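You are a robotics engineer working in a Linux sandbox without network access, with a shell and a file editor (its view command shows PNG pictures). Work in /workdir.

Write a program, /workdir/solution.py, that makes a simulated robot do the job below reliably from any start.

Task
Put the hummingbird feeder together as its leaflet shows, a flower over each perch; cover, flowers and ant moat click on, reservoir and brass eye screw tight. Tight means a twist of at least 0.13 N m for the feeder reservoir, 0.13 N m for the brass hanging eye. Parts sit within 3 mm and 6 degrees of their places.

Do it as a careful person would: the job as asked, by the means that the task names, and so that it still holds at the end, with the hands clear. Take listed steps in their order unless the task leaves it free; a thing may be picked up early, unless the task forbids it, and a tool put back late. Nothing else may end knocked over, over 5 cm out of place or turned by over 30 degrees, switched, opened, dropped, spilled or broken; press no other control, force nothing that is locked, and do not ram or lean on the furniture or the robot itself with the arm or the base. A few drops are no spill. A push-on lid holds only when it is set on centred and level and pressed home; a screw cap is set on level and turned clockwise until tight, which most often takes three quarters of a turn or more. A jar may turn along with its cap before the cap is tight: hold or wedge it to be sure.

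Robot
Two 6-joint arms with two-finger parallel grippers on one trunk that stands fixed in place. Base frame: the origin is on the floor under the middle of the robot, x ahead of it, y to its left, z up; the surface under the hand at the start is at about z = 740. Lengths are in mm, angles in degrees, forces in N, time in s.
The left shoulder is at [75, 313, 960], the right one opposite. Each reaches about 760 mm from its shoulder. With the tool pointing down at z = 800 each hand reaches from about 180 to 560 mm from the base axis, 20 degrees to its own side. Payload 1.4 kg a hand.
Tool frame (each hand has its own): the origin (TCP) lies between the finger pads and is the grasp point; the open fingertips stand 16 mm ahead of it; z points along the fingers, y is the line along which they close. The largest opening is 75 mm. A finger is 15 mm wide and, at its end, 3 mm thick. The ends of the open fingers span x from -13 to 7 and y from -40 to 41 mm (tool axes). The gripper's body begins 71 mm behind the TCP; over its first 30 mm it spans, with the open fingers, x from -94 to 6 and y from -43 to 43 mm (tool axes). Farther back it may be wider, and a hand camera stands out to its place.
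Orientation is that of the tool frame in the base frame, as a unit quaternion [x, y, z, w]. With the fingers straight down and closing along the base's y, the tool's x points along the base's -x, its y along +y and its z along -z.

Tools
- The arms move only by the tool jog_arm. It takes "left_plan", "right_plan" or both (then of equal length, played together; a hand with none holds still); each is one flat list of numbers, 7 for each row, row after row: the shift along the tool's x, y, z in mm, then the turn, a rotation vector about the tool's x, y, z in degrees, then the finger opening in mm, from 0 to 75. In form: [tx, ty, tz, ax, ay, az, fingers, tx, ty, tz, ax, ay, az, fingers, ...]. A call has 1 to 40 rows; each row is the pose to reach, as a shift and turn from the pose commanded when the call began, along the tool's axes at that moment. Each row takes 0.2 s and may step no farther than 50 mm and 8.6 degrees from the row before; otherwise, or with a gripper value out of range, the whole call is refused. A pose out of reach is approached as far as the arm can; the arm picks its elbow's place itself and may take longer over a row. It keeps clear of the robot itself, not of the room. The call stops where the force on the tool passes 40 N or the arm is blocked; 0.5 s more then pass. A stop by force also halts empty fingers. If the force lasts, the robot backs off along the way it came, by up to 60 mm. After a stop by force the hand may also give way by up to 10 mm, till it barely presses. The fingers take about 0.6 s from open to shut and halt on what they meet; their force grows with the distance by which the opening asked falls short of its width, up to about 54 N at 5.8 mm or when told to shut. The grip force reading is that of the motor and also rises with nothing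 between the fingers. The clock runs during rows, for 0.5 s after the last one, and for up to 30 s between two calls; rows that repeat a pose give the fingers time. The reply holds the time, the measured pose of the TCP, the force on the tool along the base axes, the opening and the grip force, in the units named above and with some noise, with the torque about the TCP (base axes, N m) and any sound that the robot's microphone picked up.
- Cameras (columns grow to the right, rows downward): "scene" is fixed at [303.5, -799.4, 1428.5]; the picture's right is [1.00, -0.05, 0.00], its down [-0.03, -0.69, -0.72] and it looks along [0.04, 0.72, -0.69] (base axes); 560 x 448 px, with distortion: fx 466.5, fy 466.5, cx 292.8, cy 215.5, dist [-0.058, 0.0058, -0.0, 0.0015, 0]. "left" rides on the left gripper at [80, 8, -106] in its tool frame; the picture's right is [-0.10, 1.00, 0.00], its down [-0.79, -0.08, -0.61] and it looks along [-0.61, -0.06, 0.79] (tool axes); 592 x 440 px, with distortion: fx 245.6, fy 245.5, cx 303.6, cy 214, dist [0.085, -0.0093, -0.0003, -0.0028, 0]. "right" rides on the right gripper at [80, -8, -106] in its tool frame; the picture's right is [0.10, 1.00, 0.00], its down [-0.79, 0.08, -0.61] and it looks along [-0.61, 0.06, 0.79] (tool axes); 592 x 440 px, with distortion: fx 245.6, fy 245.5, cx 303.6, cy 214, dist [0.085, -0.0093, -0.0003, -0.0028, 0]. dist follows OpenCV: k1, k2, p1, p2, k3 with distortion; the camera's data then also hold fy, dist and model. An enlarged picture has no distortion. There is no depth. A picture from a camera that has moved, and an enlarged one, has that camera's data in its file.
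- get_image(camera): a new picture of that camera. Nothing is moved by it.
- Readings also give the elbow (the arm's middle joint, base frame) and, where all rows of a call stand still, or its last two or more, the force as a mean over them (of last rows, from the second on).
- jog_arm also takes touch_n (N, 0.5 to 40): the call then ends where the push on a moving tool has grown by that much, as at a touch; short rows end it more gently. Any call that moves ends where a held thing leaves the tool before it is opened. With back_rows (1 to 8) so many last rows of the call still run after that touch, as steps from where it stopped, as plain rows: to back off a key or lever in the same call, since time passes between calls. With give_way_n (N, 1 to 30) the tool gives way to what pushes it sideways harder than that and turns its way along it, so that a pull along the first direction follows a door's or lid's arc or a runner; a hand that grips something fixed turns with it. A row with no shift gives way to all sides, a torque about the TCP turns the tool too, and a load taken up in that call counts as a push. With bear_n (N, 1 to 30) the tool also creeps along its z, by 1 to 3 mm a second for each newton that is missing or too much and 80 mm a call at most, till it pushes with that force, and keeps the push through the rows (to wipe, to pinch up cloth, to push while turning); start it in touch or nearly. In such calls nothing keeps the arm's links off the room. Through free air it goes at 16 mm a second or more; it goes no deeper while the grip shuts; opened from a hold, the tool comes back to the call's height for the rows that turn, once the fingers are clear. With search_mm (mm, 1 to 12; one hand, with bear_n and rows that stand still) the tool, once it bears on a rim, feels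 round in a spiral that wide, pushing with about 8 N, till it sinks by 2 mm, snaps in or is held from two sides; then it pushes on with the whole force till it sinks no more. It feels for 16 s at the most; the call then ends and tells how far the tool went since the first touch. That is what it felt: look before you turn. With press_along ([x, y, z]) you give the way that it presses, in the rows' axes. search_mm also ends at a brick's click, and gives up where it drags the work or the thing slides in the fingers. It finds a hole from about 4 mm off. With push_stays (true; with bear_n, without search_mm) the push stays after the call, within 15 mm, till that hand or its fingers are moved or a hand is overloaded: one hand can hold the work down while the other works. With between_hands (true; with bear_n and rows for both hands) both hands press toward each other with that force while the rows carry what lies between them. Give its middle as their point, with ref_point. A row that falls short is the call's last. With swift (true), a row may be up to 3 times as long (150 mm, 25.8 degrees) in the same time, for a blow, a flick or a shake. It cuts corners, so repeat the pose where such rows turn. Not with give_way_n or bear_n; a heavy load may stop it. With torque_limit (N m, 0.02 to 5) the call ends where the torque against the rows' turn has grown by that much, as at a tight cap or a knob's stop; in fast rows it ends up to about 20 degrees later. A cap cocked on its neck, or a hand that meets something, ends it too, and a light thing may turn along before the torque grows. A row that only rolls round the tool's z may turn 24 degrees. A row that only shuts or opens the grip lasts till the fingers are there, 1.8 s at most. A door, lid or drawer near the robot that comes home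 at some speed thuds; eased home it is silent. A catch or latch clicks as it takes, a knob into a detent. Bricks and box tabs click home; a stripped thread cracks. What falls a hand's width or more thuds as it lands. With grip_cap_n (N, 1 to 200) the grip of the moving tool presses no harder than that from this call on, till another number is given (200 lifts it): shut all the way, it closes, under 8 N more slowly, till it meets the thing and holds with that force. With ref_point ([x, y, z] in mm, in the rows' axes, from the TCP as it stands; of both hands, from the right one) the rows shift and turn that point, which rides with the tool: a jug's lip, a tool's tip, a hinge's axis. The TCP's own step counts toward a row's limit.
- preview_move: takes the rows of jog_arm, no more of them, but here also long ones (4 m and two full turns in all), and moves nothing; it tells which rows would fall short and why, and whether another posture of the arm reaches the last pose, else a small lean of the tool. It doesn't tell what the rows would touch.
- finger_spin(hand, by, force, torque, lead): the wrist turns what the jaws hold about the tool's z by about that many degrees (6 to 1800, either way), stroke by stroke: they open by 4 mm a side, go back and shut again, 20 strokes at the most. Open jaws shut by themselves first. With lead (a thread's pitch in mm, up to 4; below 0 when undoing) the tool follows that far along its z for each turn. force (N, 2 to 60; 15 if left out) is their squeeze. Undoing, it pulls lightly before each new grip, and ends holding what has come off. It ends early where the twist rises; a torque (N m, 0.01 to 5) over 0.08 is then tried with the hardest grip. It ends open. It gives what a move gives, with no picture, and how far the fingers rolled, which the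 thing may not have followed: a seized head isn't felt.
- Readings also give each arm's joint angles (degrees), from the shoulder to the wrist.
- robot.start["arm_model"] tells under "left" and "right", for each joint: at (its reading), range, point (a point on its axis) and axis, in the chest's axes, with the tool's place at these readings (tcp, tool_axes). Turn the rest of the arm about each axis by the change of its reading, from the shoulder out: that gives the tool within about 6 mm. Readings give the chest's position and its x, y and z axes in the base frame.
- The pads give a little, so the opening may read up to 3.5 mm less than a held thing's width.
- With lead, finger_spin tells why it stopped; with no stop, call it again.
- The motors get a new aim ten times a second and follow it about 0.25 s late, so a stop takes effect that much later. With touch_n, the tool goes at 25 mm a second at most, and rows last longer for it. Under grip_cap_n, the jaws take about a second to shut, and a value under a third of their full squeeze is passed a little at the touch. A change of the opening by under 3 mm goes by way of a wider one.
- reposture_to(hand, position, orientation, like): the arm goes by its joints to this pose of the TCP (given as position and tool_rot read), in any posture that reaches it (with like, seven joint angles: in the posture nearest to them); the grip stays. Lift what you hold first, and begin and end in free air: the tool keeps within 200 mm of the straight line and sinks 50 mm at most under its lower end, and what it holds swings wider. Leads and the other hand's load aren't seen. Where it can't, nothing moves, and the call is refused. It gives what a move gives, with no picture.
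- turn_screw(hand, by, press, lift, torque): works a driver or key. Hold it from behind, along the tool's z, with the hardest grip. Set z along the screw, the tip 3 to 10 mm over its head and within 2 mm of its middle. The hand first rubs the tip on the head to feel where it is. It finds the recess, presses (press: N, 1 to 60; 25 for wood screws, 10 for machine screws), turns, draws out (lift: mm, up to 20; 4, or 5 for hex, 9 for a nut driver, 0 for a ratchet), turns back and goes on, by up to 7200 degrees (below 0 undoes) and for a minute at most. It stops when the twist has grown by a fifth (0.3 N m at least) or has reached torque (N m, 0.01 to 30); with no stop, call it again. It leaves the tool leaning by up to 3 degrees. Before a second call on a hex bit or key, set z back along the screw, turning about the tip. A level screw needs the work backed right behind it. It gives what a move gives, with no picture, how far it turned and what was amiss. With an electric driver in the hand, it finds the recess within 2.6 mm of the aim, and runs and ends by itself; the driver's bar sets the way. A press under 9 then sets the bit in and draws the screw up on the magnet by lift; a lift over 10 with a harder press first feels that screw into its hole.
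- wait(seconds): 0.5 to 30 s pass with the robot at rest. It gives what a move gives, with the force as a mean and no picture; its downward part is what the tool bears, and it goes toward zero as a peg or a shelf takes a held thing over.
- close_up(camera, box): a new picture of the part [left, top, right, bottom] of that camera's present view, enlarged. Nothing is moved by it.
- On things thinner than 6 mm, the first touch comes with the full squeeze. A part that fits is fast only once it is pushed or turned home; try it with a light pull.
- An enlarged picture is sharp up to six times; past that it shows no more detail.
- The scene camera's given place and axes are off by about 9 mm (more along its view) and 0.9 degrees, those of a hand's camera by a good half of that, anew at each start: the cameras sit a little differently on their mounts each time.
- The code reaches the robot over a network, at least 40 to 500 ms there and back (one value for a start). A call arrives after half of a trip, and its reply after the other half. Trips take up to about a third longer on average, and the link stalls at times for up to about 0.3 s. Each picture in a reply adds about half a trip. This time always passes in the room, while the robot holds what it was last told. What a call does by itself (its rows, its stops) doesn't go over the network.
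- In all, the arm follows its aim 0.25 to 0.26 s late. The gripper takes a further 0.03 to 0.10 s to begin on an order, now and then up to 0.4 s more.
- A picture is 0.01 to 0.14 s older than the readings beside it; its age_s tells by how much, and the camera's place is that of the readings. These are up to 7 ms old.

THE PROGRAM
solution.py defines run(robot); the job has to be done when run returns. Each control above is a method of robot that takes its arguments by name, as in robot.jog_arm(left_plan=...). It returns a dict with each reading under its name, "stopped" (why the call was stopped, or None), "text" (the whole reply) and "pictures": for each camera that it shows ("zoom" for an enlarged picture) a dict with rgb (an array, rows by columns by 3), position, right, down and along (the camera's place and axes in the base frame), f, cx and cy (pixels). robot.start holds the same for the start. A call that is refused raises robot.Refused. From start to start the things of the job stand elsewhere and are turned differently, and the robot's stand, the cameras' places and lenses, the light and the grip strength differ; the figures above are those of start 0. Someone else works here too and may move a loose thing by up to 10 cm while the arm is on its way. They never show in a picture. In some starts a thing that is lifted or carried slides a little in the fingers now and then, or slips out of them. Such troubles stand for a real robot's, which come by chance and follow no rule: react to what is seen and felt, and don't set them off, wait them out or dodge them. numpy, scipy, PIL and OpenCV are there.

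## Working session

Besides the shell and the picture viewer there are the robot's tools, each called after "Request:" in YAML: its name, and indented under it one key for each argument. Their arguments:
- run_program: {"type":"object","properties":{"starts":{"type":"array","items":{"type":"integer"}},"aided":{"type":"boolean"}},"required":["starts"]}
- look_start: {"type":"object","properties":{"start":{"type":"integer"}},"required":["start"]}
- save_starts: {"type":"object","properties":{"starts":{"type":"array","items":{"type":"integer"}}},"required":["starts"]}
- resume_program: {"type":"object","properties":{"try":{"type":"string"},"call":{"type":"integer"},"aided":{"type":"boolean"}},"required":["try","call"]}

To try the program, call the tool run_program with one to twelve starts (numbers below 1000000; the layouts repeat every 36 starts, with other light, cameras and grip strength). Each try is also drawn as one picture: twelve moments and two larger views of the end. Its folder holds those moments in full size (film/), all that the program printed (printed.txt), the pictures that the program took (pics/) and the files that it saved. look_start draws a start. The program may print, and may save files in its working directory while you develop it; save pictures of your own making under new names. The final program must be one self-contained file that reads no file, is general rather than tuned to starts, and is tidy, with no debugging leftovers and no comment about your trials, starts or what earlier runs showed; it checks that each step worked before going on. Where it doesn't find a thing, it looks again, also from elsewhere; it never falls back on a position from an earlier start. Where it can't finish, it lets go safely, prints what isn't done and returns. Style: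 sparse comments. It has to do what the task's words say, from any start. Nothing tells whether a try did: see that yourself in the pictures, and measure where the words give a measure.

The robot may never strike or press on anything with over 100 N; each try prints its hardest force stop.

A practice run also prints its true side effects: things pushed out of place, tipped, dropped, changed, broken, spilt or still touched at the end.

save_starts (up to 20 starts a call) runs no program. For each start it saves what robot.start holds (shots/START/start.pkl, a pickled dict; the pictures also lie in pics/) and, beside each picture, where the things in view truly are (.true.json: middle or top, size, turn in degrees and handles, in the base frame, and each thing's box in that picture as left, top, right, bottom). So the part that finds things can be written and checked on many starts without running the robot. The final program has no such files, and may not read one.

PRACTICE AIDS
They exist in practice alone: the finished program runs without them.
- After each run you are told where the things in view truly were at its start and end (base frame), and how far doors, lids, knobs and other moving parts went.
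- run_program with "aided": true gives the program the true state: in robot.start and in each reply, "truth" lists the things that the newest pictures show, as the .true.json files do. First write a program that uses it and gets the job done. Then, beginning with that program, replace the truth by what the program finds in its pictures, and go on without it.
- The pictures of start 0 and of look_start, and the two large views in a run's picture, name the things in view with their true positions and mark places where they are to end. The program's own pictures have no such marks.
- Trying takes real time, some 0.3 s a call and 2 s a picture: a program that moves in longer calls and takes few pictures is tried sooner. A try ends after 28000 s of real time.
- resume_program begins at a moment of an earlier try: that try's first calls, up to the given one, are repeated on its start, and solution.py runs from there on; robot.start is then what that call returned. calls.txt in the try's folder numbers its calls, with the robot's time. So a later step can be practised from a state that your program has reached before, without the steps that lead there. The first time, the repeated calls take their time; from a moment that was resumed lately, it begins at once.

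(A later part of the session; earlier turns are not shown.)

```bash
cd /workdir; cat src/d_vision.py src/h_find.py
```

```text
# ---------------------------------------------------------------- pictures

TABLE_COLOUR = np.array([1.14, 1.0, 0.74])
# For each colour: a mix of red, green and blue that the table lacks, and its least share of the brightness.
KEYS = {
    "red": ((1.0, -1.55, 0.55), 0.22),
    "green": ((-1.0, 1.55, -0.55), 0.22),
    "yellow": ((0.0, 0.62, -1.0), 0.2),
    "brass": ((0.0, 0.62, -1.0), 0.18),
    "clear": ((-0.65, 0.0, 1.0), 0.045),
    "black": ((-0.33, -0.34, -0.33), 0.0),
    "dark": ((-0.6, -0.4, 0.0), 0.0),
}
# The range of log(blue / green), and the most of log(red / green).
BLUENESS = {"paper": (-0.23, 0.2, 0.3), "table": (-0.46, -0.23, 0.3), "wood": (-0.9, -0.47, 0.55)}


def soft(x):
    return np.clip(0.5 + 0.5 * x, 0, 1)


def likeness(rgb, colour):
    """How much the pixels look like a colour, from 0 to 1."""
    r, g, b = rgb[..., 0], rgb[..., 1], rgb[..., 2]
    bright = (r + g + b) / 3 + 4
    if colour in BLUENESS:
        blue, red = np.log((b + 1) / (g + 1)), np.log((r + 1) / (g + 1))
        low, high, reddest = BLUENESS[colour]
        return soft(np.minimum(np.minimum(blue - low, high - blue), reddest - red) / 0.04) * (bright > 55)
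    if colour == "black":
        return soft(np.log(80 / bright) / 0.4) * soft((0.5 - np.abs(np.log((r + 3) / (g + 3)) - 0.25)) / 0.15)
    if colour == "dark":
        return soft(np.log(85 / bright) / 0.7)
    mix, least = KEYS[colour]
    p = soft(((mix[0] * r + mix[1] * g + mix[2] * b) / bright - least) / (0.06 if colour == "clear" else 0.09))
    if colour in ("yellow", "brass"):
        p = p * soft((2.3 - r / (g + 2)) / 0.2)
    return p


class View:
    """A picture and the pose T of the camera that took it."""

    def __init__(self, picture, balance=1.0):
        self.rgb = cv2.GaussianBlur(picture["rgb"].astype(np.float32), (0, 0), 0.7) * np.float32(balance)
        self.glare = picture["rgb"].max(2) > 248
        self.size = np.array(self.rgb.shape[1::-1])
        self.f = picture["f"]
        self.scale = np.array([self.f, picture.get("fy", self.f)])
        self.centre = np.array([picture["cx"], picture["cy"]]) + PIXEL_ORIGIN
        self.dist = np.array(picture.get("dist", np.zeros(5)), float)
        axes = np.array([picture["right"], picture["down"], picture["along"]], float).T
        self.T = pose(Rotation.from_matrix(axes).as_matrix(), picture["position"])
        self.screens, self.hand = [], []

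    def open(self):
        """The pixels that the hand does not hide."""
        hidden = np.zeros(self.size[::-1], np.uint8)
        for shape, T in self.hand:
            hidden |= self.silhouette(shape, self.T @ T)
        return cv2.dilate(hidden, np.ones((2 * int(self.f / 90) + 1,) * 2)) == 0

    def hide(self, shape, T, spare):
        """Notes a shape that may hide others, give or take spare mm."""
        self.screens.append((shape.screen(inv(self.T) @ T), spare))

    def unhide(self):
        """Forgets all that may hide things but the hand."""
        self.screens = [(shape.screen(T), spare) for (shape, T), spare in zip(self.hand, (0.8, 2.0))]

    def pixels(self, points):
        """Pixels of points in the camera's frame."""
        x, y = (points[..., :2] / np.maximum(points[..., 2:], 1.0)).T
        k1, k2, p1, p2, _ = self.dist
        r2 = np.minimum(x * x + y * y, 4.0)
        radial = 1 + k1 * r2 + k2 * r2 * r2
        return np.array([x * radial + 2 * p1 * x * y + p2 * (r2 + 2 * x * x),
                         y * radial + 2 * p2 * x * y + p1 * (r2 + 2 * y * y)]).T * self.scale + self.centre

    def project(self, points):
        return self.pixels(apply(inv(self.T), points))

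    def inside(self, pixels, border=0):
        return ((pixels >= border) & (pixels <= self.size - 1 - border)).all(-1)

    def rays(self, pixels):
        x = (np.asarray(pixels, float).reshape(-1, 1, 2) - self.centre) / self.scale
        x = cv2.undistortPoints(x, np.eye(3), self.dist)[:, 0]
        return unit(np.c_[x, np.ones(len(x))]) @ self.T[:3, :3].T

    def on_level(self, pixels, z):
        rays = self.rays(pixels)
        return self.T[:3, 3] + rays * (z - self.T[2, 3]) / np.minimum(rays[:, 2:], -1e-3)

    def sample(self, pixels):
        u = np.asarray(pixels, np.float32)
        return cv2.remap(self.rgb, u[..., 0], u[..., 1], cv2.INTER_LINEAR, borderMode=cv2.BORDER_REPLICATE)

    def lookup(self, points, *layers):
        """The values of pixel maps at a grid of points; 0 outside the picture."""
        P = apply(inv(self.T), points.reshape(-1, 3))
        u = np.where(P[:, 2:] > 0.4 * norm(P, axis=1)[:, None], self.pixels(P), -9)
        u = u.astype(np.float32).reshape(*points.shape[:2], 2)
        return [cv2.remap(layer.astype(np.float32), u[..., 0], u[..., 1], cv2.INTER_LINEAR) for layer in layers]

    def silhouette(self, shape, T, shrink=1):
        mask = np.zeros(self.size[::-1] // shrink, np.uint8)
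        corners = np.round((self.project(apply(T, shape.V)) + 0.5) * 16 / shrink - 8).clip(-1e5, 1e5)
        facing = np.sum(shape.N * (shape.V[shape.F[:, 0]] - apply(inv(T), self.T[:3, 3])), 1) < 0
        for triangle in corners.astype(np.int32)[shape.F[facing]]:
            cv2.fillConvexPoly(mask, triangle, 1, shift=4)
        return mask


class Outline:
    """The edges of a shape that a view should show, sampled as points on the shape."""

    def __init__(self, view, shape, T, spacing=5.0):
        self.view, self.colour = view, shape.colour
        C = inv(view.T) @ T
        P, across, (rim, grazing, line), (edge, along) = shape.edges(C, spacing / view.f)
        normal = unit(view.pixels(P + 0.01 * across) - view.pixels(P))
        step = across * norm(P, axis=1)[:, None] / view.f
        screen = shape.screen(C)
        keep = np.flatnonzero(P[:, 2] > 10)
        keep = keep[~covered(screen, P[keep], 0.7)]
        self.whole = max(len(keep), 1)
        keep = keep[view.inside(view.pixels(P[keep]), 3)]
        for other, spare in view.screens:
            for side in (-1, 1):
                clear = P[keep] + side * (spare * across[keep] + 2 * step[keep])
                keep = keep[~covered(other, clear, -6.0)]
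        self.points, self.normal = apply(inv(C), P[keep]), normal[keep]
        self.edge, self.along = edge[keep], along[keep]  # dev
        outer = rim[keep] & ~covered(screen, P[keep] + 2.5 * step[keep])
        # A wall seen at a glancing angle mirrors the table, so the colour may end at either of its edges.
        self.outer = outer | (grazing[keep] & ~rim[keep])
        self.stripe = line[keep] & (shape.colour == "clear")
        self.worth = np.where(outer & ~grazing[keep] | self.stripe, 1.0, 0.35)

    def search(self, T, reach, inner):
        """Finds the picture's edge near each point; returns its pixel and how clear it is."""
        view = self.view
        at = view.project(apply(T, self.points))
        step = max(0.7, reach / 14)
        offsets = np.arange(-int(reach / step) - 4, int(reach / step) + 5) * step
        line = at[:, None] + offsets[:, None] * self.normal[:, None]
        tangent = self.normal[:, None, ::-1] * (1.3, -1.3)
        rgb = (view.sample(line) + view.sample(line + tangent) + view.sample(line - tangent)) / 3
        like, key, bright = likeness(rgb, self.colour), rgb @ np.float32(KEYS[self.colour][0]), rgb.mean(2) + 12
        level = (bright[:, :-6] + bright[:, 6:]) / 2
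        drop = (key[:, 2:-4] - key[:, 4:-2]) / level
        score = np.clip(drop, 0, None) * np.clip(like[:, :-6] - like[:, 6:], 0, 1) * self.outer[:, None] * 6
        if self.colour == "clear":
            red = (rgb[..., 0] - rgb[..., 1]) / bright
            ridge = red[:, 3:-3] - np.maximum(red[:, :-6], red[:, 6:])
            score = np.where(self.stripe[:, None], 5 * np.clip(ridge, 0, None), 2.5 * score)
        if inner:
            change = norm(rgb[:, 2:-4] - rgb[:, 4:-2], axis=2) / level
            plain = 2 * change * np.maximum(like[:, :-6], like[:, 6:] * ~self.outer[:, None])
            score = np.where((score.max(1) > 0.25)[:, None], score, np.minimum(plain, 0.25 + 0.1 * plain))
        offsets = offsets[3:-3]
        k = 1 + np.argmax((np.sqrt(score) * np.exp(-0.5 * (offsets / reach) ** 2))[:, 1:-1], 1)
        a, b, c = (score[np.arange(len(k)), k + d] for d in (-1, 0, 1))
        fine = np.clip(0.5 * (a - c) / np.minimum(a - 2 * b + c, -1e-6), -1, 1)
        out = offsets[k] + fine * step + EDGE_BIAS * self.outer
        return at + out[:, None] * self.normal, np.clip((b - 0.06) / 0.4, 0, 1)

    def misfit(self, T, found):
        """Each point's distance from its edge in pixels, and its change with a nudge of T."""
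        view, world = self.view, apply(T, self.points)
        P = apply(inv(view.T), world)
        at = view.pixels(P)
        slope = np.stack([np.sum((view.pixels(P + 0.01 * d) - at) * self.normal, 1) * 100
                          for d in view.T[:3, :3]], 1)
        return (np.sum((found - at) * self.normal, 1),
                np.c_[slope, np.radians(np.cross(world - T[:3, 3], slope))])


class Fit:
    """A shape's pose T, how well it is known (info), and the share of its edges that agree (score)."""

    def __init__(self, T, info=np.zeros((6, 6)), score=0.0, shown=0.0):
        self.T, self.info, self.score, self.shown = T, info, score, shown

    def blend(self, T, spread):
        """The pose that best agrees with the fit and with T, which is known to within spread."""
        prior = np.diag(1.0 / np.square(spread))
        return nudged(self.T, np.linalg.solve(self.info + prior, prior @ gap(self.T, T)))


def fit(views, shapes, T, reach=4.0, slack=(8, 8, 8, 10, 10, 10), rounds=7):
    """Moves a shape until its edges lie on those of the views; slack is how far off T may be.

    A glossy rim makes a part look thinner or thicker, so the outline may also swell by some tenths of a mm.
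    """
    prior, anchor, swell = np.diag(1.0 / np.square(np.r_[slack, 0.2])), T, 0.0
    for n in range(rounds):
        late = n >= rounds - 3
        matches = []
        for view, shape in zip(views, shapes if isinstance(shapes, list) else [shapes] * len(views)):
            per_mm = view.f / norm(T[:3, 3] - view.T[:3, 3])
            pixels = max(2.5, per_mm * max(0.55, reach * 0.55 ** max(n - 1, 0)))
            outline = Outline(view, shape, T, np.clip(shape.radius * per_mm / (40 if late else 16), 1.5, 12))
            if len(outline.points) > 5:
                matches.append((outline, per_mm, pixels / 3) + outline.search(T, pixels, late))
        if not matches:
            return Fit(T)
        for _ in range(3):
            info, pull = np.zeros((7, 7)), np.zeros(7)
            agree = seen = whole = 0
            for outline, per_mm, spread, found, clear in matches:
                error, slope = outline.misfit(T, found)
                error, slope = error - swell * per_mm * outline.outer, np.c_[slope, per_mm * outline.outer]
                worth = outline.worth
                weight = np.sqrt(worth) * clear / (1 + (error / spread) ** 2) ** 2 / spread ** 2 * min(1, 40 / len(error))
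                info += slope.T @ (slope * weight[:, None])
                pull += slope.T @ (error * weight)
                agree += worth @ ((np.abs(error) < max(1.6, 0.3 * per_mm)) & (clear > 0.25))
                seen += worth.sum()
                whole += worth.sum() * outline.whole / len(error)
            step = np.linalg.solve(info + prior, pull + prior @ np.r_[gap(T, anchor), -swell])
            T, swell = nudged(T, step[:6]), swell + step[6]
    info = info[:6, :6] - np.outer(info[6, :6], info[6, :6]) / (info[6, 6] + prior[6, 6])
    return Fit(T, info, agree / seen, seen / whole)


# ---------------------------------------------------------------- finding things

# How each part may lie: its tilt, or for an upright part on a support the height of its origin.
RESTS = {
    "base": [np.eye(3)],
    "cover": [np.eye(3)],
    "perch": [rot_y(23), rot_y(-8) @ rot_x(180), rot_y(-90), 13.0]
             + [rot_x(side * tilt) @ rot_z(-side * 13) for side in (-1, 1) for tilt in (77, 90)],
    "flower": [np.eye(3), rot_x(180), rot_y(58), rot_y(58) @ rot_z(30), 6.5],
    "gasket": [np.eye(3)],
    "reservoir": [np.eye(3), rot_y(90)],
    "moat": [np.eye(3), rot_y(62), rot_y(80), rot_y(162)],
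    "eye": [np.eye(3), rot_x(104), rot_x(-104)],
}
MAP_STEP = 4.0
MAP = np.stack(np.meshgrid(np.arange(80, 1000, MAP_STEP), np.arange(-780, 780, MAP_STEP), TABLE, indexing="ij"), -1)[:, :, 0]


def resting(kind, rest, yaw):
    """The pose of a part that lies with its middle over the origin."""
    shape = SHAPES[kind]
    R, z = (np.eye(3), rest) if np.isscalar(rest) else (rest, -(shape.shell @ rest[2]).min())
    R = rot_z(yaw) @ R
    return pose(R, np.r_[-(R @ shape.middle)[:2], TABLE + z])


@functools.lru_cache(None)
def resting_poses(kind):
    poses = []
    for rest in RESTS[kind]:
        period = SYMMETRY[kind] if np.isscalar(rest) or abs(rest[2, 2]) > 0.999 else 360
        poses += [resting(kind, rest, yaw) for yaw in range(0, max(period, 1), 15 if SYMMETRY[kind] >= 90 else 20)]
    return np.array(poses)


@functools.lru_cache(None)
def surface_points(shape, n=4000):
    """Points spread evenly over a shape's surface."""
    A, B, C = shape.V[shape.F].transpose(1, 0, 2)
    area = np.cumsum(norm(np.cross(B - A, C - A), axis=1))
    k = np.searchsorted(area, (np.arange(n) + 0.5) / n * area[-1])
    u, v = np.sqrt(np.arange(n) * 0.754878 % 1)[:, None], (np.arange(n) * 0.569840 % 1)[:, None]
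    return (A[k] * (1 - u) + B[k] * u * (1 - v) + C[k] * u * v).astype(np.float32)


def blobs(view, colour, valid):
    """Masks of the patches of one colour."""
    def around(share):
        return np.ones((2 * int(view.f * share / 2) + 1,) * 2)

    red, green = view.rgb[..., 0], view.rgb[..., 1]
    mask = likeness(view.rgb, colour) > 0.5
    if colour == "black":
        mask &= green < 0.5 * cv2.morphologyEx(green, cv2.MORPH_CLOSE, around(0.15))
    mask = np.uint8(mask & valid)
    if colour == "clear":
        mask = cv2.morphologyEx(mask & ~view.glare, cv2.MORPH_CLOSE, around(0.025))
        mask = cv2.morphologyEx(mask, cv2.MORPH_OPEN, around(0.025))
    count, labels, stats, _ = cv2.connectedComponentsWithStats(mask)
    found = [labels == k for k in range(1, count) if stats[k, cv2.CC_STAT_AREA] > (view.f / 55) ** 2]
    if colour in ("yellow", "brass"):
        def brassy(blob):
            beside = np.median(green[cv2.dilate(np.uint8(blob), around(0.06)) > blob])
            return 2.5 * np.log(np.median(red[blob] / green[blob])) - np.median(green[blob]) / beside > 0.1

        found = [blob for blob in found if brassy(blob) == (colour == "brass")]
    return found


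def match_blob(view, blob, valid, shape, poses, cells=36):
    """Poses of a shape, shifted along the table, by how well their silhouettes cover a blob, as (overlap, pose)."""
    camera, pixels = view.T[:3, 3], np.argwhere(blob)[:, ::-1]
    ray = unit(view.rays(pixels[::len(pixels) // 200 + 1]).mean(0))
    middles = poses[:, :3, :3] @ shape.middle + poses[:, :3, 3]
    far = (np.median(middles[:, 2]) - camera[2]) / min(ray[2], -0.01)
    R, cell = swing(UP, ray), 2.7 * shape.radius / cells
    area = len(pixels) * (far * (ray @ view.T[:3, 2]) ** 1.5 / view.f / cell) ** 2
    if ray[2] > -0.3 or not 0.04 < area / cells ** 2 < 0.75:
        return []
    grid = (np.stack(np.mgrid[:cells, :cells], -1) - (cells - 1) / 2) * cell
    seen, valid = (layer > 0.5 for layer in view.lookup(camera + far * ray + grid @ R.T[:2], blob, valid))
    beyond = max(area - 1.2 * seen.sum(), 0)
    points, matches = surface_points(shape) - np.float32(shape.middle), []
    for T, middle in zip(poses, middles):
        P = points @ np.float32(T[:3, :3].T @ R)
        flat = P[:, :2] * (0.975 * far / cell / ((middle[2] - camera[2]) / ray[2] + P[:, 2:]))
        shift, step = np.zeros(2), np.zeros(2)
        for _ in range(2 if valid.all() else 4):
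            shift = shift - step
            whole = np.zeros((cells, cells), bool)
            whole[tuple(np.clip(flat + np.float32(shift + cells / 2), 0, cells - 1).astype(int).T)] = True
            drawn = whole & valid
            step = grid[drawn].sum(0) / cell / max(drawn.sum(), 1)
        through = far * ray + R[:, :2] @ (shift - step) * cell
        overlap = (drawn & seen).sum() / ((drawn | seen).sum() + beyond) * (drawn.sum() / whole.sum()) ** 0.4
        matches.append((overlap, shifted(T, camera + through * (middle[2] - camera[2]) / through[2] - middle)))
    return sorted(matches, key=lambda match: -match[0])


def unhidden(view, things):
    """The pixels of a view that show neither the hand, the leaflet's print, a held part nor the feeder."""
    hidden = np.zeros(view.size[::-1], np.uint8)
    for thing in things:
        if thing.hand or thing.parent or thing.kind == "base" and thing.examined:
            P = apply(inv(view.T) @ thing.T, thing.shape.shell)
            if (P[:, 2] > 0.4 * norm(P, axis=1)).all():
                grown = 2 * int(3 * view.f / P[:, 2].mean()) + 1
                hidden |= cv2.dilate(view.silhouette(thing.shape, thing.T), np.ones((grown, grown)))
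        if thing.kind == "leaflet":
            y, z = np.mgrid[-218:219:10.9, 2:340:10]
            P = apply(inv(view.T) @ thing.T @ pose(rot_y(36)), np.c_[0 * y.ravel(), y.ravel(), z.ravel()])
            pixels = view.pixels(P[P[:, 2] > 0.45 * norm(P, axis=1)])
            if len(pixels):
                cv2.fillConvexPoly(hidden, cv2.convexHull(pixels.astype(np.int32)), 1)
    return view.open & (hidden == 0)


def presence(view, shape, T, valid):
    """The share of a shape that the view can show, and how much of that has the shape's colour."""
    P = apply(inv(view.T) @ T, surface_points(shape)[::17])
    pixels, shown = view.pixels(P), P[:, 2] > 0.5 * norm(P, axis=1)
    for screen, _ in view.screens[len(view.hand):]:
        shown &= ~covered(screen, P, 0.0)
    pixels = pixels[view.inside(pixels) & shown].round().astype(int)
    pixels = pixels[valid[pixels[:, 1], pixels[:, 0]]]
    colour = likeness(view.rgb[pixels[:, 1], pixels[:, 0]], shape.colour)
    return len(pixels) / len(P), np.sum(colour > 0.5) / max(len(pixels), 1)


def turned_to_holes(view, T):
    """The cover's pose, turned about its axis until its holes lie on those of the view."""
    turns = np.arange(-45, 45, 0.5)
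    rings = np.array([[apply(quarter, circle(radius, 12.5, 41, 12)) for quarter in QUARTERS] for radius in (3.9, 6.3)])
    points = carried(T @ spins(2, turns), rings.reshape(-1, 3))
    *rgb, shown = view.lookup(points, *np.moveaxis(view.rgb, 2, 0), view.open)
    inside, outside = np.moveaxis(np.stack(rgb, -1).reshape(len(turns), 2, 4, 12, 3), 1, 0)
    contrast = norm(inside - outside, axis=-1) / (norm(outside, axis=-1) + 20) * shown.reshape(-1, 2, 4, 12).min(1)
    match = np.sqrt(np.percentile(contrast, 30, axis=2)).sum(1)
    DEV.match = match  # dev
    return T @ pose(rot_z(turns[np.argmax(sum(np.roll(match, k) for k in range(-2, 3)))]))


def detect(views, kinds, things, table):
    """The parts of these kinds that the views show, the surest first, as (weight, Thing)."""
    found, valids = [], [unhidden(view, things) for view in views]
    for view, valid in zip(views, valids):
        for colour in {SHAPES[kind].colour for kind in kinds}:
            for blob, kind in itertools.product(blobs(view, colour, valid), SHAPES):
                if SHAPES[kind].colour == colour:
                    matches = match_blob(view, blob, valid, SHAPES[kind], resting_poses(kind))
                    by_rest = {round(T[2, 3]): (overlap, Thing(kind, T), view) for overlap, T in matches[::-1]}
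                    found += [entry for entry in by_rest.values() if entry[0] > max(0.33, matches[0][0] - 0.2)]
    groups = []
    for overlap, thing, view in sorted(found, key=lambda entry: -entry[0]):
        for first, votes in groups:
            if (first.kind == thing.kind and abs(first.T[2, 3] - thing.T[2, 3]) < 0.5
                    and norm(first.middle - thing.middle) < 14 + thing.shape.radius / 8):
                votes.setdefault(view, overlap)
                break
        else:
            groups.append((thing, {view: overlap}))
    ranked = []
    for thing, votes in groups:
        if table is None or table.margin(thing.middle) > -10:
            others = [presence(view, thing.shape, thing.T, valid) for view, valid in zip(views, valids)
                      if view not in votes and norm(view.T[:3, 3] - thing.middle) < 600]
            doubts = sum(shown > 0.8 and colour < 0.05 for shown, colour in others)
            usual = abs(thing.T[2, 3] - resting_poses(thing.kind)[0, 2, 3]) < 0.5
            weight = sum((overlap - 0.3) ** 2 for overlap in votes.values()) * (len(votes) / (len(votes) + doubts)) ** 2
            ranked.append((weight * (1 if usual else 0.6), thing))
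    kept = []
    for weight, thing in sorted(ranked, key=lambda entry: -entry[0]):
        if not any(other.shape.colour == thing.shape.colour
                   and norm(other.middle - thing.middle) < max(other.shape.radius, thing.shape.radius) for _, other in kept):
            kept.append((weight, thing))
    return [entry for entry in kept if entry[1].kind in kinds]


class Table:
    """The table top as the views show it, and the things on it that are not parts."""

    def __init__(self, views):
        def mosaic(colour, height):
            layers = np.array([view.lookup(MAP + UP * height, likeness(view.rgb, colour) * view.open, view.open)
                               for view in views])
            return layers[:, 0].max(0), layers[:, 0].sum(0) / (layers[:, 1].sum(0) + 0.05)

        free = cv2.morphologyEx(np.uint8(mosaic("table", 0)[0] > 0.6), cv2.MORPH_OPEN, np.ones((5, 5)))
        _, labels, stats, _ = cv2.connectedComponentsWithStats(free)
        if len(stats) < 2:
            raise Trouble("the table is not in view")
        self.edges = ConvexHull(MAP[labels == 1 + np.argmax(stats[1:, cv2.CC_STAT_AREA])][:, :2]).equations
        top = self.margin(MAP) > 0
        wood = mosaic("wood", 14)[1] * top
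        board = best_place(wood, lambda x, y: np.maximum(np.abs(x) - 125, np.abs(y) - 75), range(0, 180, 2))
        wood = wood * (Thing("board", board).distance(MAP + UP) > 12)
        stand = best_place(wood, lambda x, y: np.hypot(x, y) - 36, [0])
        leaflet = best_place(mosaic("paper", 0)[1] * (MAP[..., 0] > 500),
                             lambda x, y: np.where(x < 30, np.maximum(-x, np.abs(y) - 212), 99), range(-24, 25, 2))
        self.things = [Thing("board", board), Thing("stand", stand), Thing("leaflet", leaflet)]
        DEV.maps = free, wood  # dev

    def margin(self, points):
        return -(points[..., :2] @ self.edges[:, :2].T + self.edges[:, 2]).max(-1)


def best_place(layer, distance, yaws):
    """The pose at which a figure, given by the distance from its outline, best matches a map."""
    grid, best = np.stack(np.mgrid[-60:61, -60:61], -1) * MAP_STEP, (-np.inf, None)
    for yaw in yaws:
        d = distance(*np.moveaxis(grid @ rot_z(yaw)[:2, :2], -1, 0))
        kernel = np.clip(-d / 2, -1, 1) * (d < 20) * np.where(d < -20, 0.3, 1)
        score = cv2.filter2D(np.float32(layer - 0.35), -1, np.float32(kernel))
        at = np.unravel_index(np.argmax(score), score.shape)
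        best = max(best, (score[at], yaw, at))
    return pose(rot_z(best[1]), MAP[best[2]])
```

```bash
cd /workdir; cat src/i_plan.py
```

```text
# ---------------------------------------------------------------- room and reach

# The balls (x, y, z, radius) of the hand that come nearest to the robot's trunk.
CORNERS = np.array([(89, 0, -119, 29)] + [(x, y, -78, 21) for x in (-5, -89) for y in (-36, 36)])


@functools.lru_cache(None)
def hand_balls(width):
    """Balls (x, y, z, radius) that fill the hand, in the tool's frame."""
    balls = []
    for z in (15.5, 12, 6, 0, -7, -14, -23, -32, -42, -52):
        back = np.interp(-z, (-16, -13, 14, 38, 62), (-6.4, -9.5, -32, -58, -100))
        thick = np.interp(-z, (-16, 14, 38, 62), (1.7, 6.5, 17, 27))
        spare = np.interp(-z, (-6, 14, 52), (0.3, 1.5, 5))
        xs = np.linspace(back, 4.5 if z > 14 else 7, int((7 - back) / (6 + spare * 2)) + 2)
        balls += [(x, side * (width / 2 + y), z, spare) for x in xs for y in (2 * spare, thick) for side in (-1, 1)]
    reach = max(32, width / 2 + 16)
    balls += [(x, y, -78, 23) for x in range(-5, -95, -21) for y in np.linspace(-reach, reach, 5)]
    balls += [(-44, 0, z, 44) for z in range(-115, -200, -27)] + [(-105, 0, -180, 58)]
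    balls += [(x, 0, -122, 15) for x in range(0, 70, 16)] + [(89, 0, -119, 31)]
    return np.array(balls)


def carried(poses, points):
    """Points of one frame at each of its poses."""
    return points @ poses[..., :3, :3].swapaxes(-1, -2) + poses[..., None, :3, 3]


def clearance(points, radii, things):
    """How far balls keep from the table and from things; more than 30 mm is not told apart."""
    points, radii = points.reshape(-1, 3), np.broadcast_to(radii, points.shape[:-1]).ravel()
    least = min((points[:, 2] - radii).min() - TABLE, 30)
    low, high = (points - radii[:, None]).min(0), (points + radii[:, None]).max(0)
    for thing in things:
        at, extent = thing.T[:3, 3], EXTENTS[thing.kind] + 30
        if ((at > low - extent) & (at < high + extent)).all():
            near = norm(points - at, axis=1) < extent + radii
            least = (thing.distance(points[near]) - radii[near]).min(initial=least)
    return least


def room(poses, width, things):
    balls = hand_balls(round(width))
    return clearance(carried(np.array(poses), balls[:, :3]), balls[:, 3], things)


def tightness(spare, least=0.8):
    return 3 * np.exp(-spare / 2) + 8 * max(0.8 - spare, 0) if spare > least else np.inf


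def backed(T, by):
    return T @ pose(p=(0, 0, -by))


def strain(arm, T):
    """What it costs an arm to work at poses T; infinite where it can't."""
    cost = np.full(T.shape[:-2], np.inf)
    fair = (T[..., 2, 2] < -0.3) & (norm(T[..., :3, 3] - arm.shoulder, axis=-1) < 790)
    T = T[fair]
    spare, lean = arm.angles(T)[1], np.degrees(np.arccos(np.minimum(-T[:, 2, 2], 1)))
    across, corners = np.clip(-arm.side * T[:, 1, 3] - 60, 0, None), carried(T, CORNERS[:, :3])
    free = (SOLIDS["robot"][0].distance(corners - UP * TABLE) > CORNERS[:, 3]).all(1)
    cost[fair] = np.where(free & (spare > 4), (lean / 22) ** 2 + 2 * (lean / 48) ** 4 + across / 40
                          + 3 * np.exp(np.minimum(4 - spare, 0) / 7), np.inf)
    return cost


def working_strain(arm, T, lift):
    """The strain at poses T and on the way down to them."""
    cost = strain(arm, T)
    fair = np.isfinite(cost)
    cost[fair] = np.maximum(cost[fair], np.maximum(strain(arm, raised(T[fair], lift)), strain(arm, backed(T[fair], lift))))
    return cost


def easiest(options, width, things, need):
    """Of (cost, arm, poses) options, the cheapest arm and poses at which the hand has the room it needs."""
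    for cost, arm, poses in sorted(options, key=lambda option: option[0]):
        if np.isfinite(cost) and room(poses, width, things) > need:
            return arm, poses
    raise Trouble("no hand can get there")


def viewpoint(arms, point, distance, things, turn=0.0):
    """An arm and a pose from which it sees a point above its fingers, turned about as wished round its line of sight."""
    options = []
    for arm, lean, yaw in itertools.product(arms, range(0, 61, 10), range(-90, 91, 30)):
        R = rot_z(heading(point - arm.shoulder)) @ rot_y(-lean) @ rot_z(yaw) @ DOWN
        T = pose(R, point) @ pose(p=-arm.eye[:3, 3] - distance * rot_y(-16)[:, 2])
        options.append((strain(arm, T[None])[0] + ((yaw - turn) / 35) ** 2, arm, [T]))
    arm, (T,) = easiest(options, 75, things, 25)
    return arm, T


def way_out(arm, T, width, things):
    """A pose in free air to which the hand has a straight way from T."""
    def worth(step):
        way = np.array([shifted(T, step * share) for share in (0.2, 0.4, 0.6, 0.8, 1)])
        if arm.angles(way)[1].min() < 2.5:
            return -np.inf
        return 3 * min(room(way, width, things), here - 0.5, 3) + min(room(way[-1:], width, things), 12)

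    here, steps = room([T], width, things), [-T[:3, 2] * 55, UP * 55, -T[:3, 2] * 35, UP * 35]
    steps += [UP * rise + unit(T[:3, 0] * (1, 1, 0)) * level for level, rise in ((45, 30), (-45, 30), (70, 8), (-70, 8))]
    return shifted(T, max(steps + [np.zeros(3)], key=worth))


def route(arm, goal, things):
    """Joint angles to pass on the way to a goal so that nothing is touched, the goal included."""
    balls = hand_balls(round(max(arm.opening, arm.width)))
    for thing in things:
        if thing.root is arm.load:
            shell = apply(inv(arm.T) @ thing.T, thing.shape.shell[::len(thing.shape.shell) // 50 + 1])
            balls = np.vstack([balls, np.pad(shell, ((0, 0), (0, 1)))])
    things = [thing for thing in things if thing.root is not arm.load]

    def least(q):
        T, _, places = forward(arm.hand, q + arm.errors[:6])
        shares = np.linspace(0, 1, 4)[:, None]
        forearm = apply(arm.stand, places[:, 2:3] * shares + places[:, 3:4] * (1 - shares))
        return min(clearance(carried(arm.stand @ T, balls[:, :3]), balls[:, 3], things), clearance(forearm, 52, things))

    def margin(a, b):
        """The room on a leg, beyond what its ends allow for."""
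        q = np.linspace(a, b, int(np.abs(b - a)[:4].max() / 2.5 + np.abs(b - a).max() / 10) + 3)
        return least(q[1:-1]) - min(22, ends - 3)

    def over(q, by):
        """Joint angles with the tool higher, and drawn in as far as that takes."""
        T = arm.stand @ forward(arm.hand, q + arm.errors[:6])[0]
        inward = unit((arm.shoulder - T[:3, 3]) * (1, 1, 0))
        for back in range(0, 200, 15):
            higher, spare = arm.angles(shifted(T, UP * by + inward * back))
            if spare > 4:
                return higher
        return q

    ends, best = least(np.array([arm.q, goal])), (-np.inf, [goal])
    for rises in ((0, 0), (0, 45), (45, 0), (45, 45), (100, 0), (0, 100), (100, 100), (160, 45), (45, 160), (170, 170)):
        stops = [over(q, by) for q, by in zip((arm.q, goal), rises) if by] + [goal]
        spare = min(margin(a, b) for a, b in zip([arm.q] + stops, stops))
        if spare > best[0]:
            best = spare, stops
        if spare > 0:
            break
    DEV.route(arm, best[0], ends, len(best[1]))  # dev
    return best[1]


# ---------------------------------------------------------------- grasps

Grasp = collections.namedtuple("Grasp", "T lean width cost")
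ROUGH = 2.5
Plan = collections.namedtuple("Plan", "cost arm grasp opening goal")
DETOUR = 9.0


@functools.lru_cache(None)
def grasps(kind):
    """All ways to hold a kind of part, as the tool's pose in the part's frame."""
    around, ends = range(0, 360, 15), (0, 180)
    # Per hold: where the pads meet the part, its width there, the depths in the fingers, and a cost.
    holds = {
        "base": [(pose(rot_z(a)) @ pose(rot_z(b), (0, 57.4, 21)) @ pose(p=(-6, 0, 0)), 3.2, (6,), 0)
                 for a in around for b in ends],
        "cover": [(pose(rot_z(a), (0, 0, 25)), 42, (7, 11), 0) for a in around],
        "perch": [(pose(rot_z(a), (x, 0, 7)), 14, (12, 15), x * x / 50) for a in ends for x in (1, 4.5, 7.5)]
                 + [(pose(rot_z(a + 90), (0, y, 10.5)), 14, (13, 16), ROUGH) for a in ends for y in (-3, 3)]
                 + [(pose(rot_y(-23) @ rot_z(a), (-0.5, 0, 9)), 17.3, (13,), 2 * ROUGH) for a in range(0, 360, 30) if a % 90]
                 + [(pose(rot_z(a + 90), (15.5, 0, 6)), 45, (10, 13), ROUGH) for a in ends],
        "flower": [(pose(rot_z(a), (0, 0, 20)), 27, (8, 11), 0) for a in around],
        "gasket": [(pose(rot_z(a), (0, 0, 4)), 29, (14, 15), 0) for a in around],
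        "reservoir": [(pose(rot_z(a), (0, 0, 95)), 56, (0,), 0) for a in around],
        "moat": [(pose(rot_z(a), (0, 0, 32)), 53, (2, 8), 0) for a in around],
        "eye": [(pose(rot_z(a), (0, 0, 26)), 28.3 if a % 180 else 4.7, (9, 5), 0) for a in range(0, 360, 90)],
    }[kind]
    steepest = {"base": 50, "cover": 50, "gasket": 50, "perch": 170}.get(kind, 120)
    found, alone = [], [Thing(kind, pose(p=(0, 0, 2 * TABLE)))]
    for (frame, width, depths, cost), lean in itertools.product(holds, range(-steepest, steepest + 1, 10)):
        for k, depth in enumerate(depths):
            T = frame @ pose(DOWN @ rot_y(lean)) @ pose(p=(-np.interp(lean, (-30, 0, 30), (1.5, -1, -3)), 0, -depth))
            if room([alone[0].T @ T], min(width + 10, 75), alone) > 0.8:
                found.append(Grasp(T, lean, width, cost + 0.7 * k))
    return found


def blindness(grasp):
    """What it costs that the camera sees a part's seat at a low angle."""
    return (max(angle_between(apply(grasp.T, (80, 0, -106)) - UP * grasp.T[2, 3] / 2, UP) - 48, 0) / 8) ** 2


def grasps_of(thing, things):
    """A base with its cover on is held by the cover's collar."""
    for other in things:
        if other.kind == "cover" and other.parent is thing:
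            return [grasp._replace(T=other.pose @ grasp.T) for grasp in grasps("cover")]
    return grasps(thing.kind)


def off_table(poses, options):
    """Whether the hand keeps off the table, for each grasp and each pose of the part."""
    lowest = np.zeros((len(options), len(poses)))
    for i, grasp in enumerate(options):
        balls = hand_balls(round(grasp.width + 9))
        lowest[i] = (poses[:, 2] @ grasp.T @ np.c_[balls[:, :3], np.ones(len(balls))].T - balls[:, 3]).min(1)
    return lowest > TABLE + 0.8


def holding_strain(arm, poses, options, lift, fair=True):
    """The strain for each grasp and each pose of the part."""
    i, j = np.nonzero(np.broadcast_to(fair, (len(options), len(poses))))
    cost = np.full((len(options), len(poses)), np.inf)
    cost[i, j] = working_strain(arm, poses[j] @ np.array([grasp.T for grasp in options])[i], lift)
    return cost


def take_room(thing, grasp, things):
    """The room that the hand has to take a part, and the opening for it."""
    way = [backed(thing.T @ grasp.T, by) for by in (0, 15, 35, 55)]
    best = (-np.inf, 0)
    for extra in (22, 14, 9):
        opening = min(grasp.width + extra, 75)
        best = max(best, (min(room(way, opening, things), extra / 3), opening))
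        if best[0] > 2.5:
            break
    return best


def place_room(goal, grasp, things):
    there = goal @ grasp.T
    return room([there, raised(there, 14), backed(there, 25)], min(grasp.width + 6, 75), things)


def choose(arms, thing, goals, things, extra=None, limit=np.inf):
    """The cheapest plan to take a part straight to a goal, or None. Goals that cost extra are places on the table."""
    options, ranked = grasps_of(thing, things), []
    weight = 1.5 if extra is None else 0.5
    if extra is None:
        options = [grasp for grasp in options if grasp.cost < ROUGH]
        extra = np.array([[blindness(grasp)] for grasp in options])
    others = [other for other in things if other.root is not thing]
    fair, at = off_table(thing.T[None], options), thing.T @ np.array([grasp.T for grasp in options])
    for arm in arms:
        take = holding_strain(arm, thing.T[None], options, 55, fair)[:, 0] + [grasp.cost for grasp in options]
        for hand, T in thing.failures:
            take += 5 * (hand is arm) * np.exp(-np.sum((at - T)[:, :3, :3] ** 2, (1, 2)) / 0.3)
        total = take[:, None] + weight * holding_strain(arm, goals, options, 25, take[:, None] < limit) + extra
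        ranked += [(total[i, j], arm, i, j) for i in np.flatnonzero(take < limit) for j in np.argsort(total[i])[:6]]
    takes, best = functools.lru_cache(None)(lambda i: take_room(thing, options[i], things)), None
    for cost, arm, i, j in sorted(ranked, key=lambda entry: entry[0])[:1500]:
        if cost >= limit:
            break
        spare, opening = takes(i)
        cost += tightness(spare, -3.5)
        if cost < limit:
            cost += tightness(place_room(goals[j], options[i], others))
        if cost < limit:
            best, limit = Plan(cost, arm, options[i], opening, goals[j]), cost
    return best


def best_goal(arm, goals, things, extra=0.0):
    """The goal to which an arm best takes its load as it is now held, or None."""
    grasp = Grasp(inv(arm.load.pose), 0, arm.width + 1, 0)
    others = [other for other in things if other.root is not arm.load]
    costs = holding_strain(arm, goals, [grasp], 25)[0] + extra
    ranked = [(costs[j] + 3 * np.exp(-spare / 2), j) for j in np.argsort(costs)[:40] if np.isfinite(costs[j])
              for spare in [place_room(goals[j], grasp, others)] if spare > -0.5]
    if not ranked: DEV.say("no goal", np.sort(costs)[:3], [round(place_room(goals[j], grasp, others), 1) for j in np.argsort(costs)[:3]])  # dev
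    return goals[min(ranked)[1]] if ranked else None


def stopovers(thing, spots, every_rest=False):
    """Poses in which a part may be let go on the table, and for each the index of the one that it then falls into."""
    rests = RESTS[thing.kind][:1] + [levelled(thing.T)[:3, :3].T @ thing.T[:3, :3]] * bool(thing.T[2, 2] < 0.85)
    if every_rest:
        rests += [rest for rest in RESTS[thing.kind][1:] if not np.isscalar(rest)]
    stable = len(rests)
    if thing.kind == "perch":
        rests += [rot_x(roll) @ rot_y(pitch) for roll in (-18, 0, 18) for pitch in (0, 23) if roll or not pitch]
    poses = [shifted(resting(thing.kind, rest, yaw), (x, y, 0)) for rest in rests for x, y in spots for yaw in range(0, 360, 30)]
    index, each = np.arange(len(poses)), max(12 * len(spots), 1)
    return np.array(poses).reshape(-1, 4, 4), np.where(index < stable * each, index, index % each)


def remaining_costs(arms, thing, stops, falls, goals, things):
    """What it would still cost to bring a part from each stop to a goal, by way of other stops if need be."""
    options, finishes, eases = grasps_of(thing, things), [], []
    others = [other for other in things if other.root is not thing]
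    fair = off_table(stops, options)
    for arm in arms:
        costs = 1.5 * holding_strain(arm, goals, options, 25)
        finishes.append([row.min() + blindness(grasp) + tightness(place_room(goals[row.argmin()], grasp, others))
                         if row.min() < 20 and grasp.cost < ROUGH else np.inf for row, grasp in zip(costs, options)])
        eases.append(holding_strain(arm, stops, options, 55, fair) + [[grasp.cost] for grasp in options])
    ease = np.vstack(eases)
    direct, value = ease + np.concatenate(finishes)[:, None], np.full(len(stops), np.inf)
    for k in np.unique(falls):
        there = Thing(thing.kind, stops[k])
        for i in np.argsort(direct[:, k])[:4]:
            if direct[i, k] + 0.3 < value[k]:
                spare = take_room(there, options[i % len(options)], others + [there])[0]
                value[k] = min(value[k], direct[i, k] + tightness(spare))
    value = value[falls]
    for _ in range(2):
        value = np.minimum(value, (ease + (0.5 * ease + value).min(1, keepdims=True, initial=np.inf) + DETOUR).min(0)[falls])
    return value + DETOUR


# ---------------------------------------------------------------- places on the table

def table_grid(table, xs, ys, margin):
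    grid = np.array([(x, y, TABLE) for x in xs for y in ys], float)
    return grid[table.margin(grid) > margin]


def footroom(grid, thing):
    """How far points of the table are from a thing that stands on it."""
    return np.min([thing.distance(grid + UP * z) for z in (4, 12, 22, 40)], 0)


def free_spots(table, thing, things, taboo=()):
    """Some places, spread over the table, where a part can lie with room around it."""
    radius = norm((thing.shape.shell - thing.shape.middle)[:, :2], axis=1).max()
    grid = table_grid(table, range(230, 561, 15), range(-500, 501, 15), radius + 30)
    gaps = [footroom(grid, other) for other in things if other.root is not thing and other.kind != "robot"]
    gaps += [norm(grid - at[:3, 3], axis=1) - 125 for at in taboo]
    spare, spots = np.min(gaps, 0) - radius, set()
    for anchor in ((350, 0), (330, 130), (330, -130), (460, 60), (460, -60), (350, 300), (350, -300), thing.middle[:2]):
        cost = norm(grid[:, :2] - anchor, axis=1) + 6 * np.clip(55 - spare, 0, None) + np.where(spare > 18, 0, np.inf)
        if np.isfinite(cost.min(initial=np.inf)):
            spots.add(tuple(grid[np.argmin(cost), :2]))
    return sorted(spots)


def remoteness(arm, points):
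    """What it costs an arm that things lie at these points, up to what it costs to have them handed over."""
    return np.clip((norm(np.reshape(points, (-1, 3)) - arm.shoulder, axis=1) - 640) / 12, 0, DETOUR)


def screwing_costs(arms, poses, parts):
    """What it costs to fit these parts and turn the threaded ones with the feeder at these poses."""
    costs = []
    for arm in arms:
        r = norm((poses[:, :3, 3] - arm.shoulder)[:, :2], axis=1)
        fetching = remoteness(arm, [part.middle for part in parts]).sum()
        costs.append(np.where((r > 250) & (r < 412) & (poses[:, 0, 3] > 285), ((r - 340) / 45) ** 2 + fetching, np.inf))
    return np.min(costs, 0)


def trimming_costs(arms, poses, parts, seats):
    """What it costs to fit these parts, the perches on these seats, with the base at these poses."""
    base, options = Thing("base", pose(p=(0, 0, TABLE))), {}
    feeder = [base, Thing("cover", base.T @ SEATS["cover"][1][0])]
    for grasp in itertools.compress(grasps("perch"), off_table(resting_poses("perch")[:1], grasps("perch"))):
        if grasp.cost < ROUGH and place_room(base.T @ SEATS["perch"][1][0], grasp, feeder) > 1.5:
            options[grasp.lean, grasp.T[1, 1] > 0] = grasp
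    goals = (poses[:, None] @ np.reshape(seats, (-1, 4, 4))).reshape(-1, 4, 4)
    perches = [part.middle for part in parts if part.kind == "perch"]
    blind = np.array([[blindness(grasp)] for grasp in options.values()])
    total = np.min([(1.5 * holding_strain(arm, goals, list(options.values()), 25) + blind).min(0).clip(0, 60)
                    + remoteness(arm, perches).sum() / max(len(perches), 1) for arm in arms], 0)
    total = total.reshape(len(poses), len(seats)).sum(1)
    for part in parts:
        if part.kind != "perch":
            total += np.min([2 * remoteness(arm, poses[:, :3, 3] - 60 * UP) + remoteness(arm, part.middle) for arm in arms], 0)
    return total


def work_places(table, base, things, yaws):
    """The base's own pose, then others on the table; for each, what its crowding costs and the parts in its way."""
    grid = table_grid(table, range(290, 541, 25), range(-400, 401, 25), 88)
    others = [thing for thing in things if thing.root is not base and thing.kind != "robot"]
    gaps = np.array([footroom(grid, thing) for thing in others])
    movable = np.array([thing.kind in SHAPES for thing in others])[:, None]
    blocking = gaps < np.where(movable, 112, 100)
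    crowding = np.where(blocking, np.where(movable, DETOUR + 3, np.inf), 3 * np.exp(np.minimum(112 - gaps, 12) / 14))
    places = [(base.T, 0.0, [])]
    for k in np.flatnonzero(crowding.sum(0) < 3 * DETOUR):
        cost = DETOUR + crowding[:, k].sum() + norm(grid[k] - base.T[:3, 3]) / 200
        places += [(pose(rot_z(yaw), grid[k]), cost, list(itertools.compress(others, blocking[:, k]))) for yaw in yaws]
    return places
```

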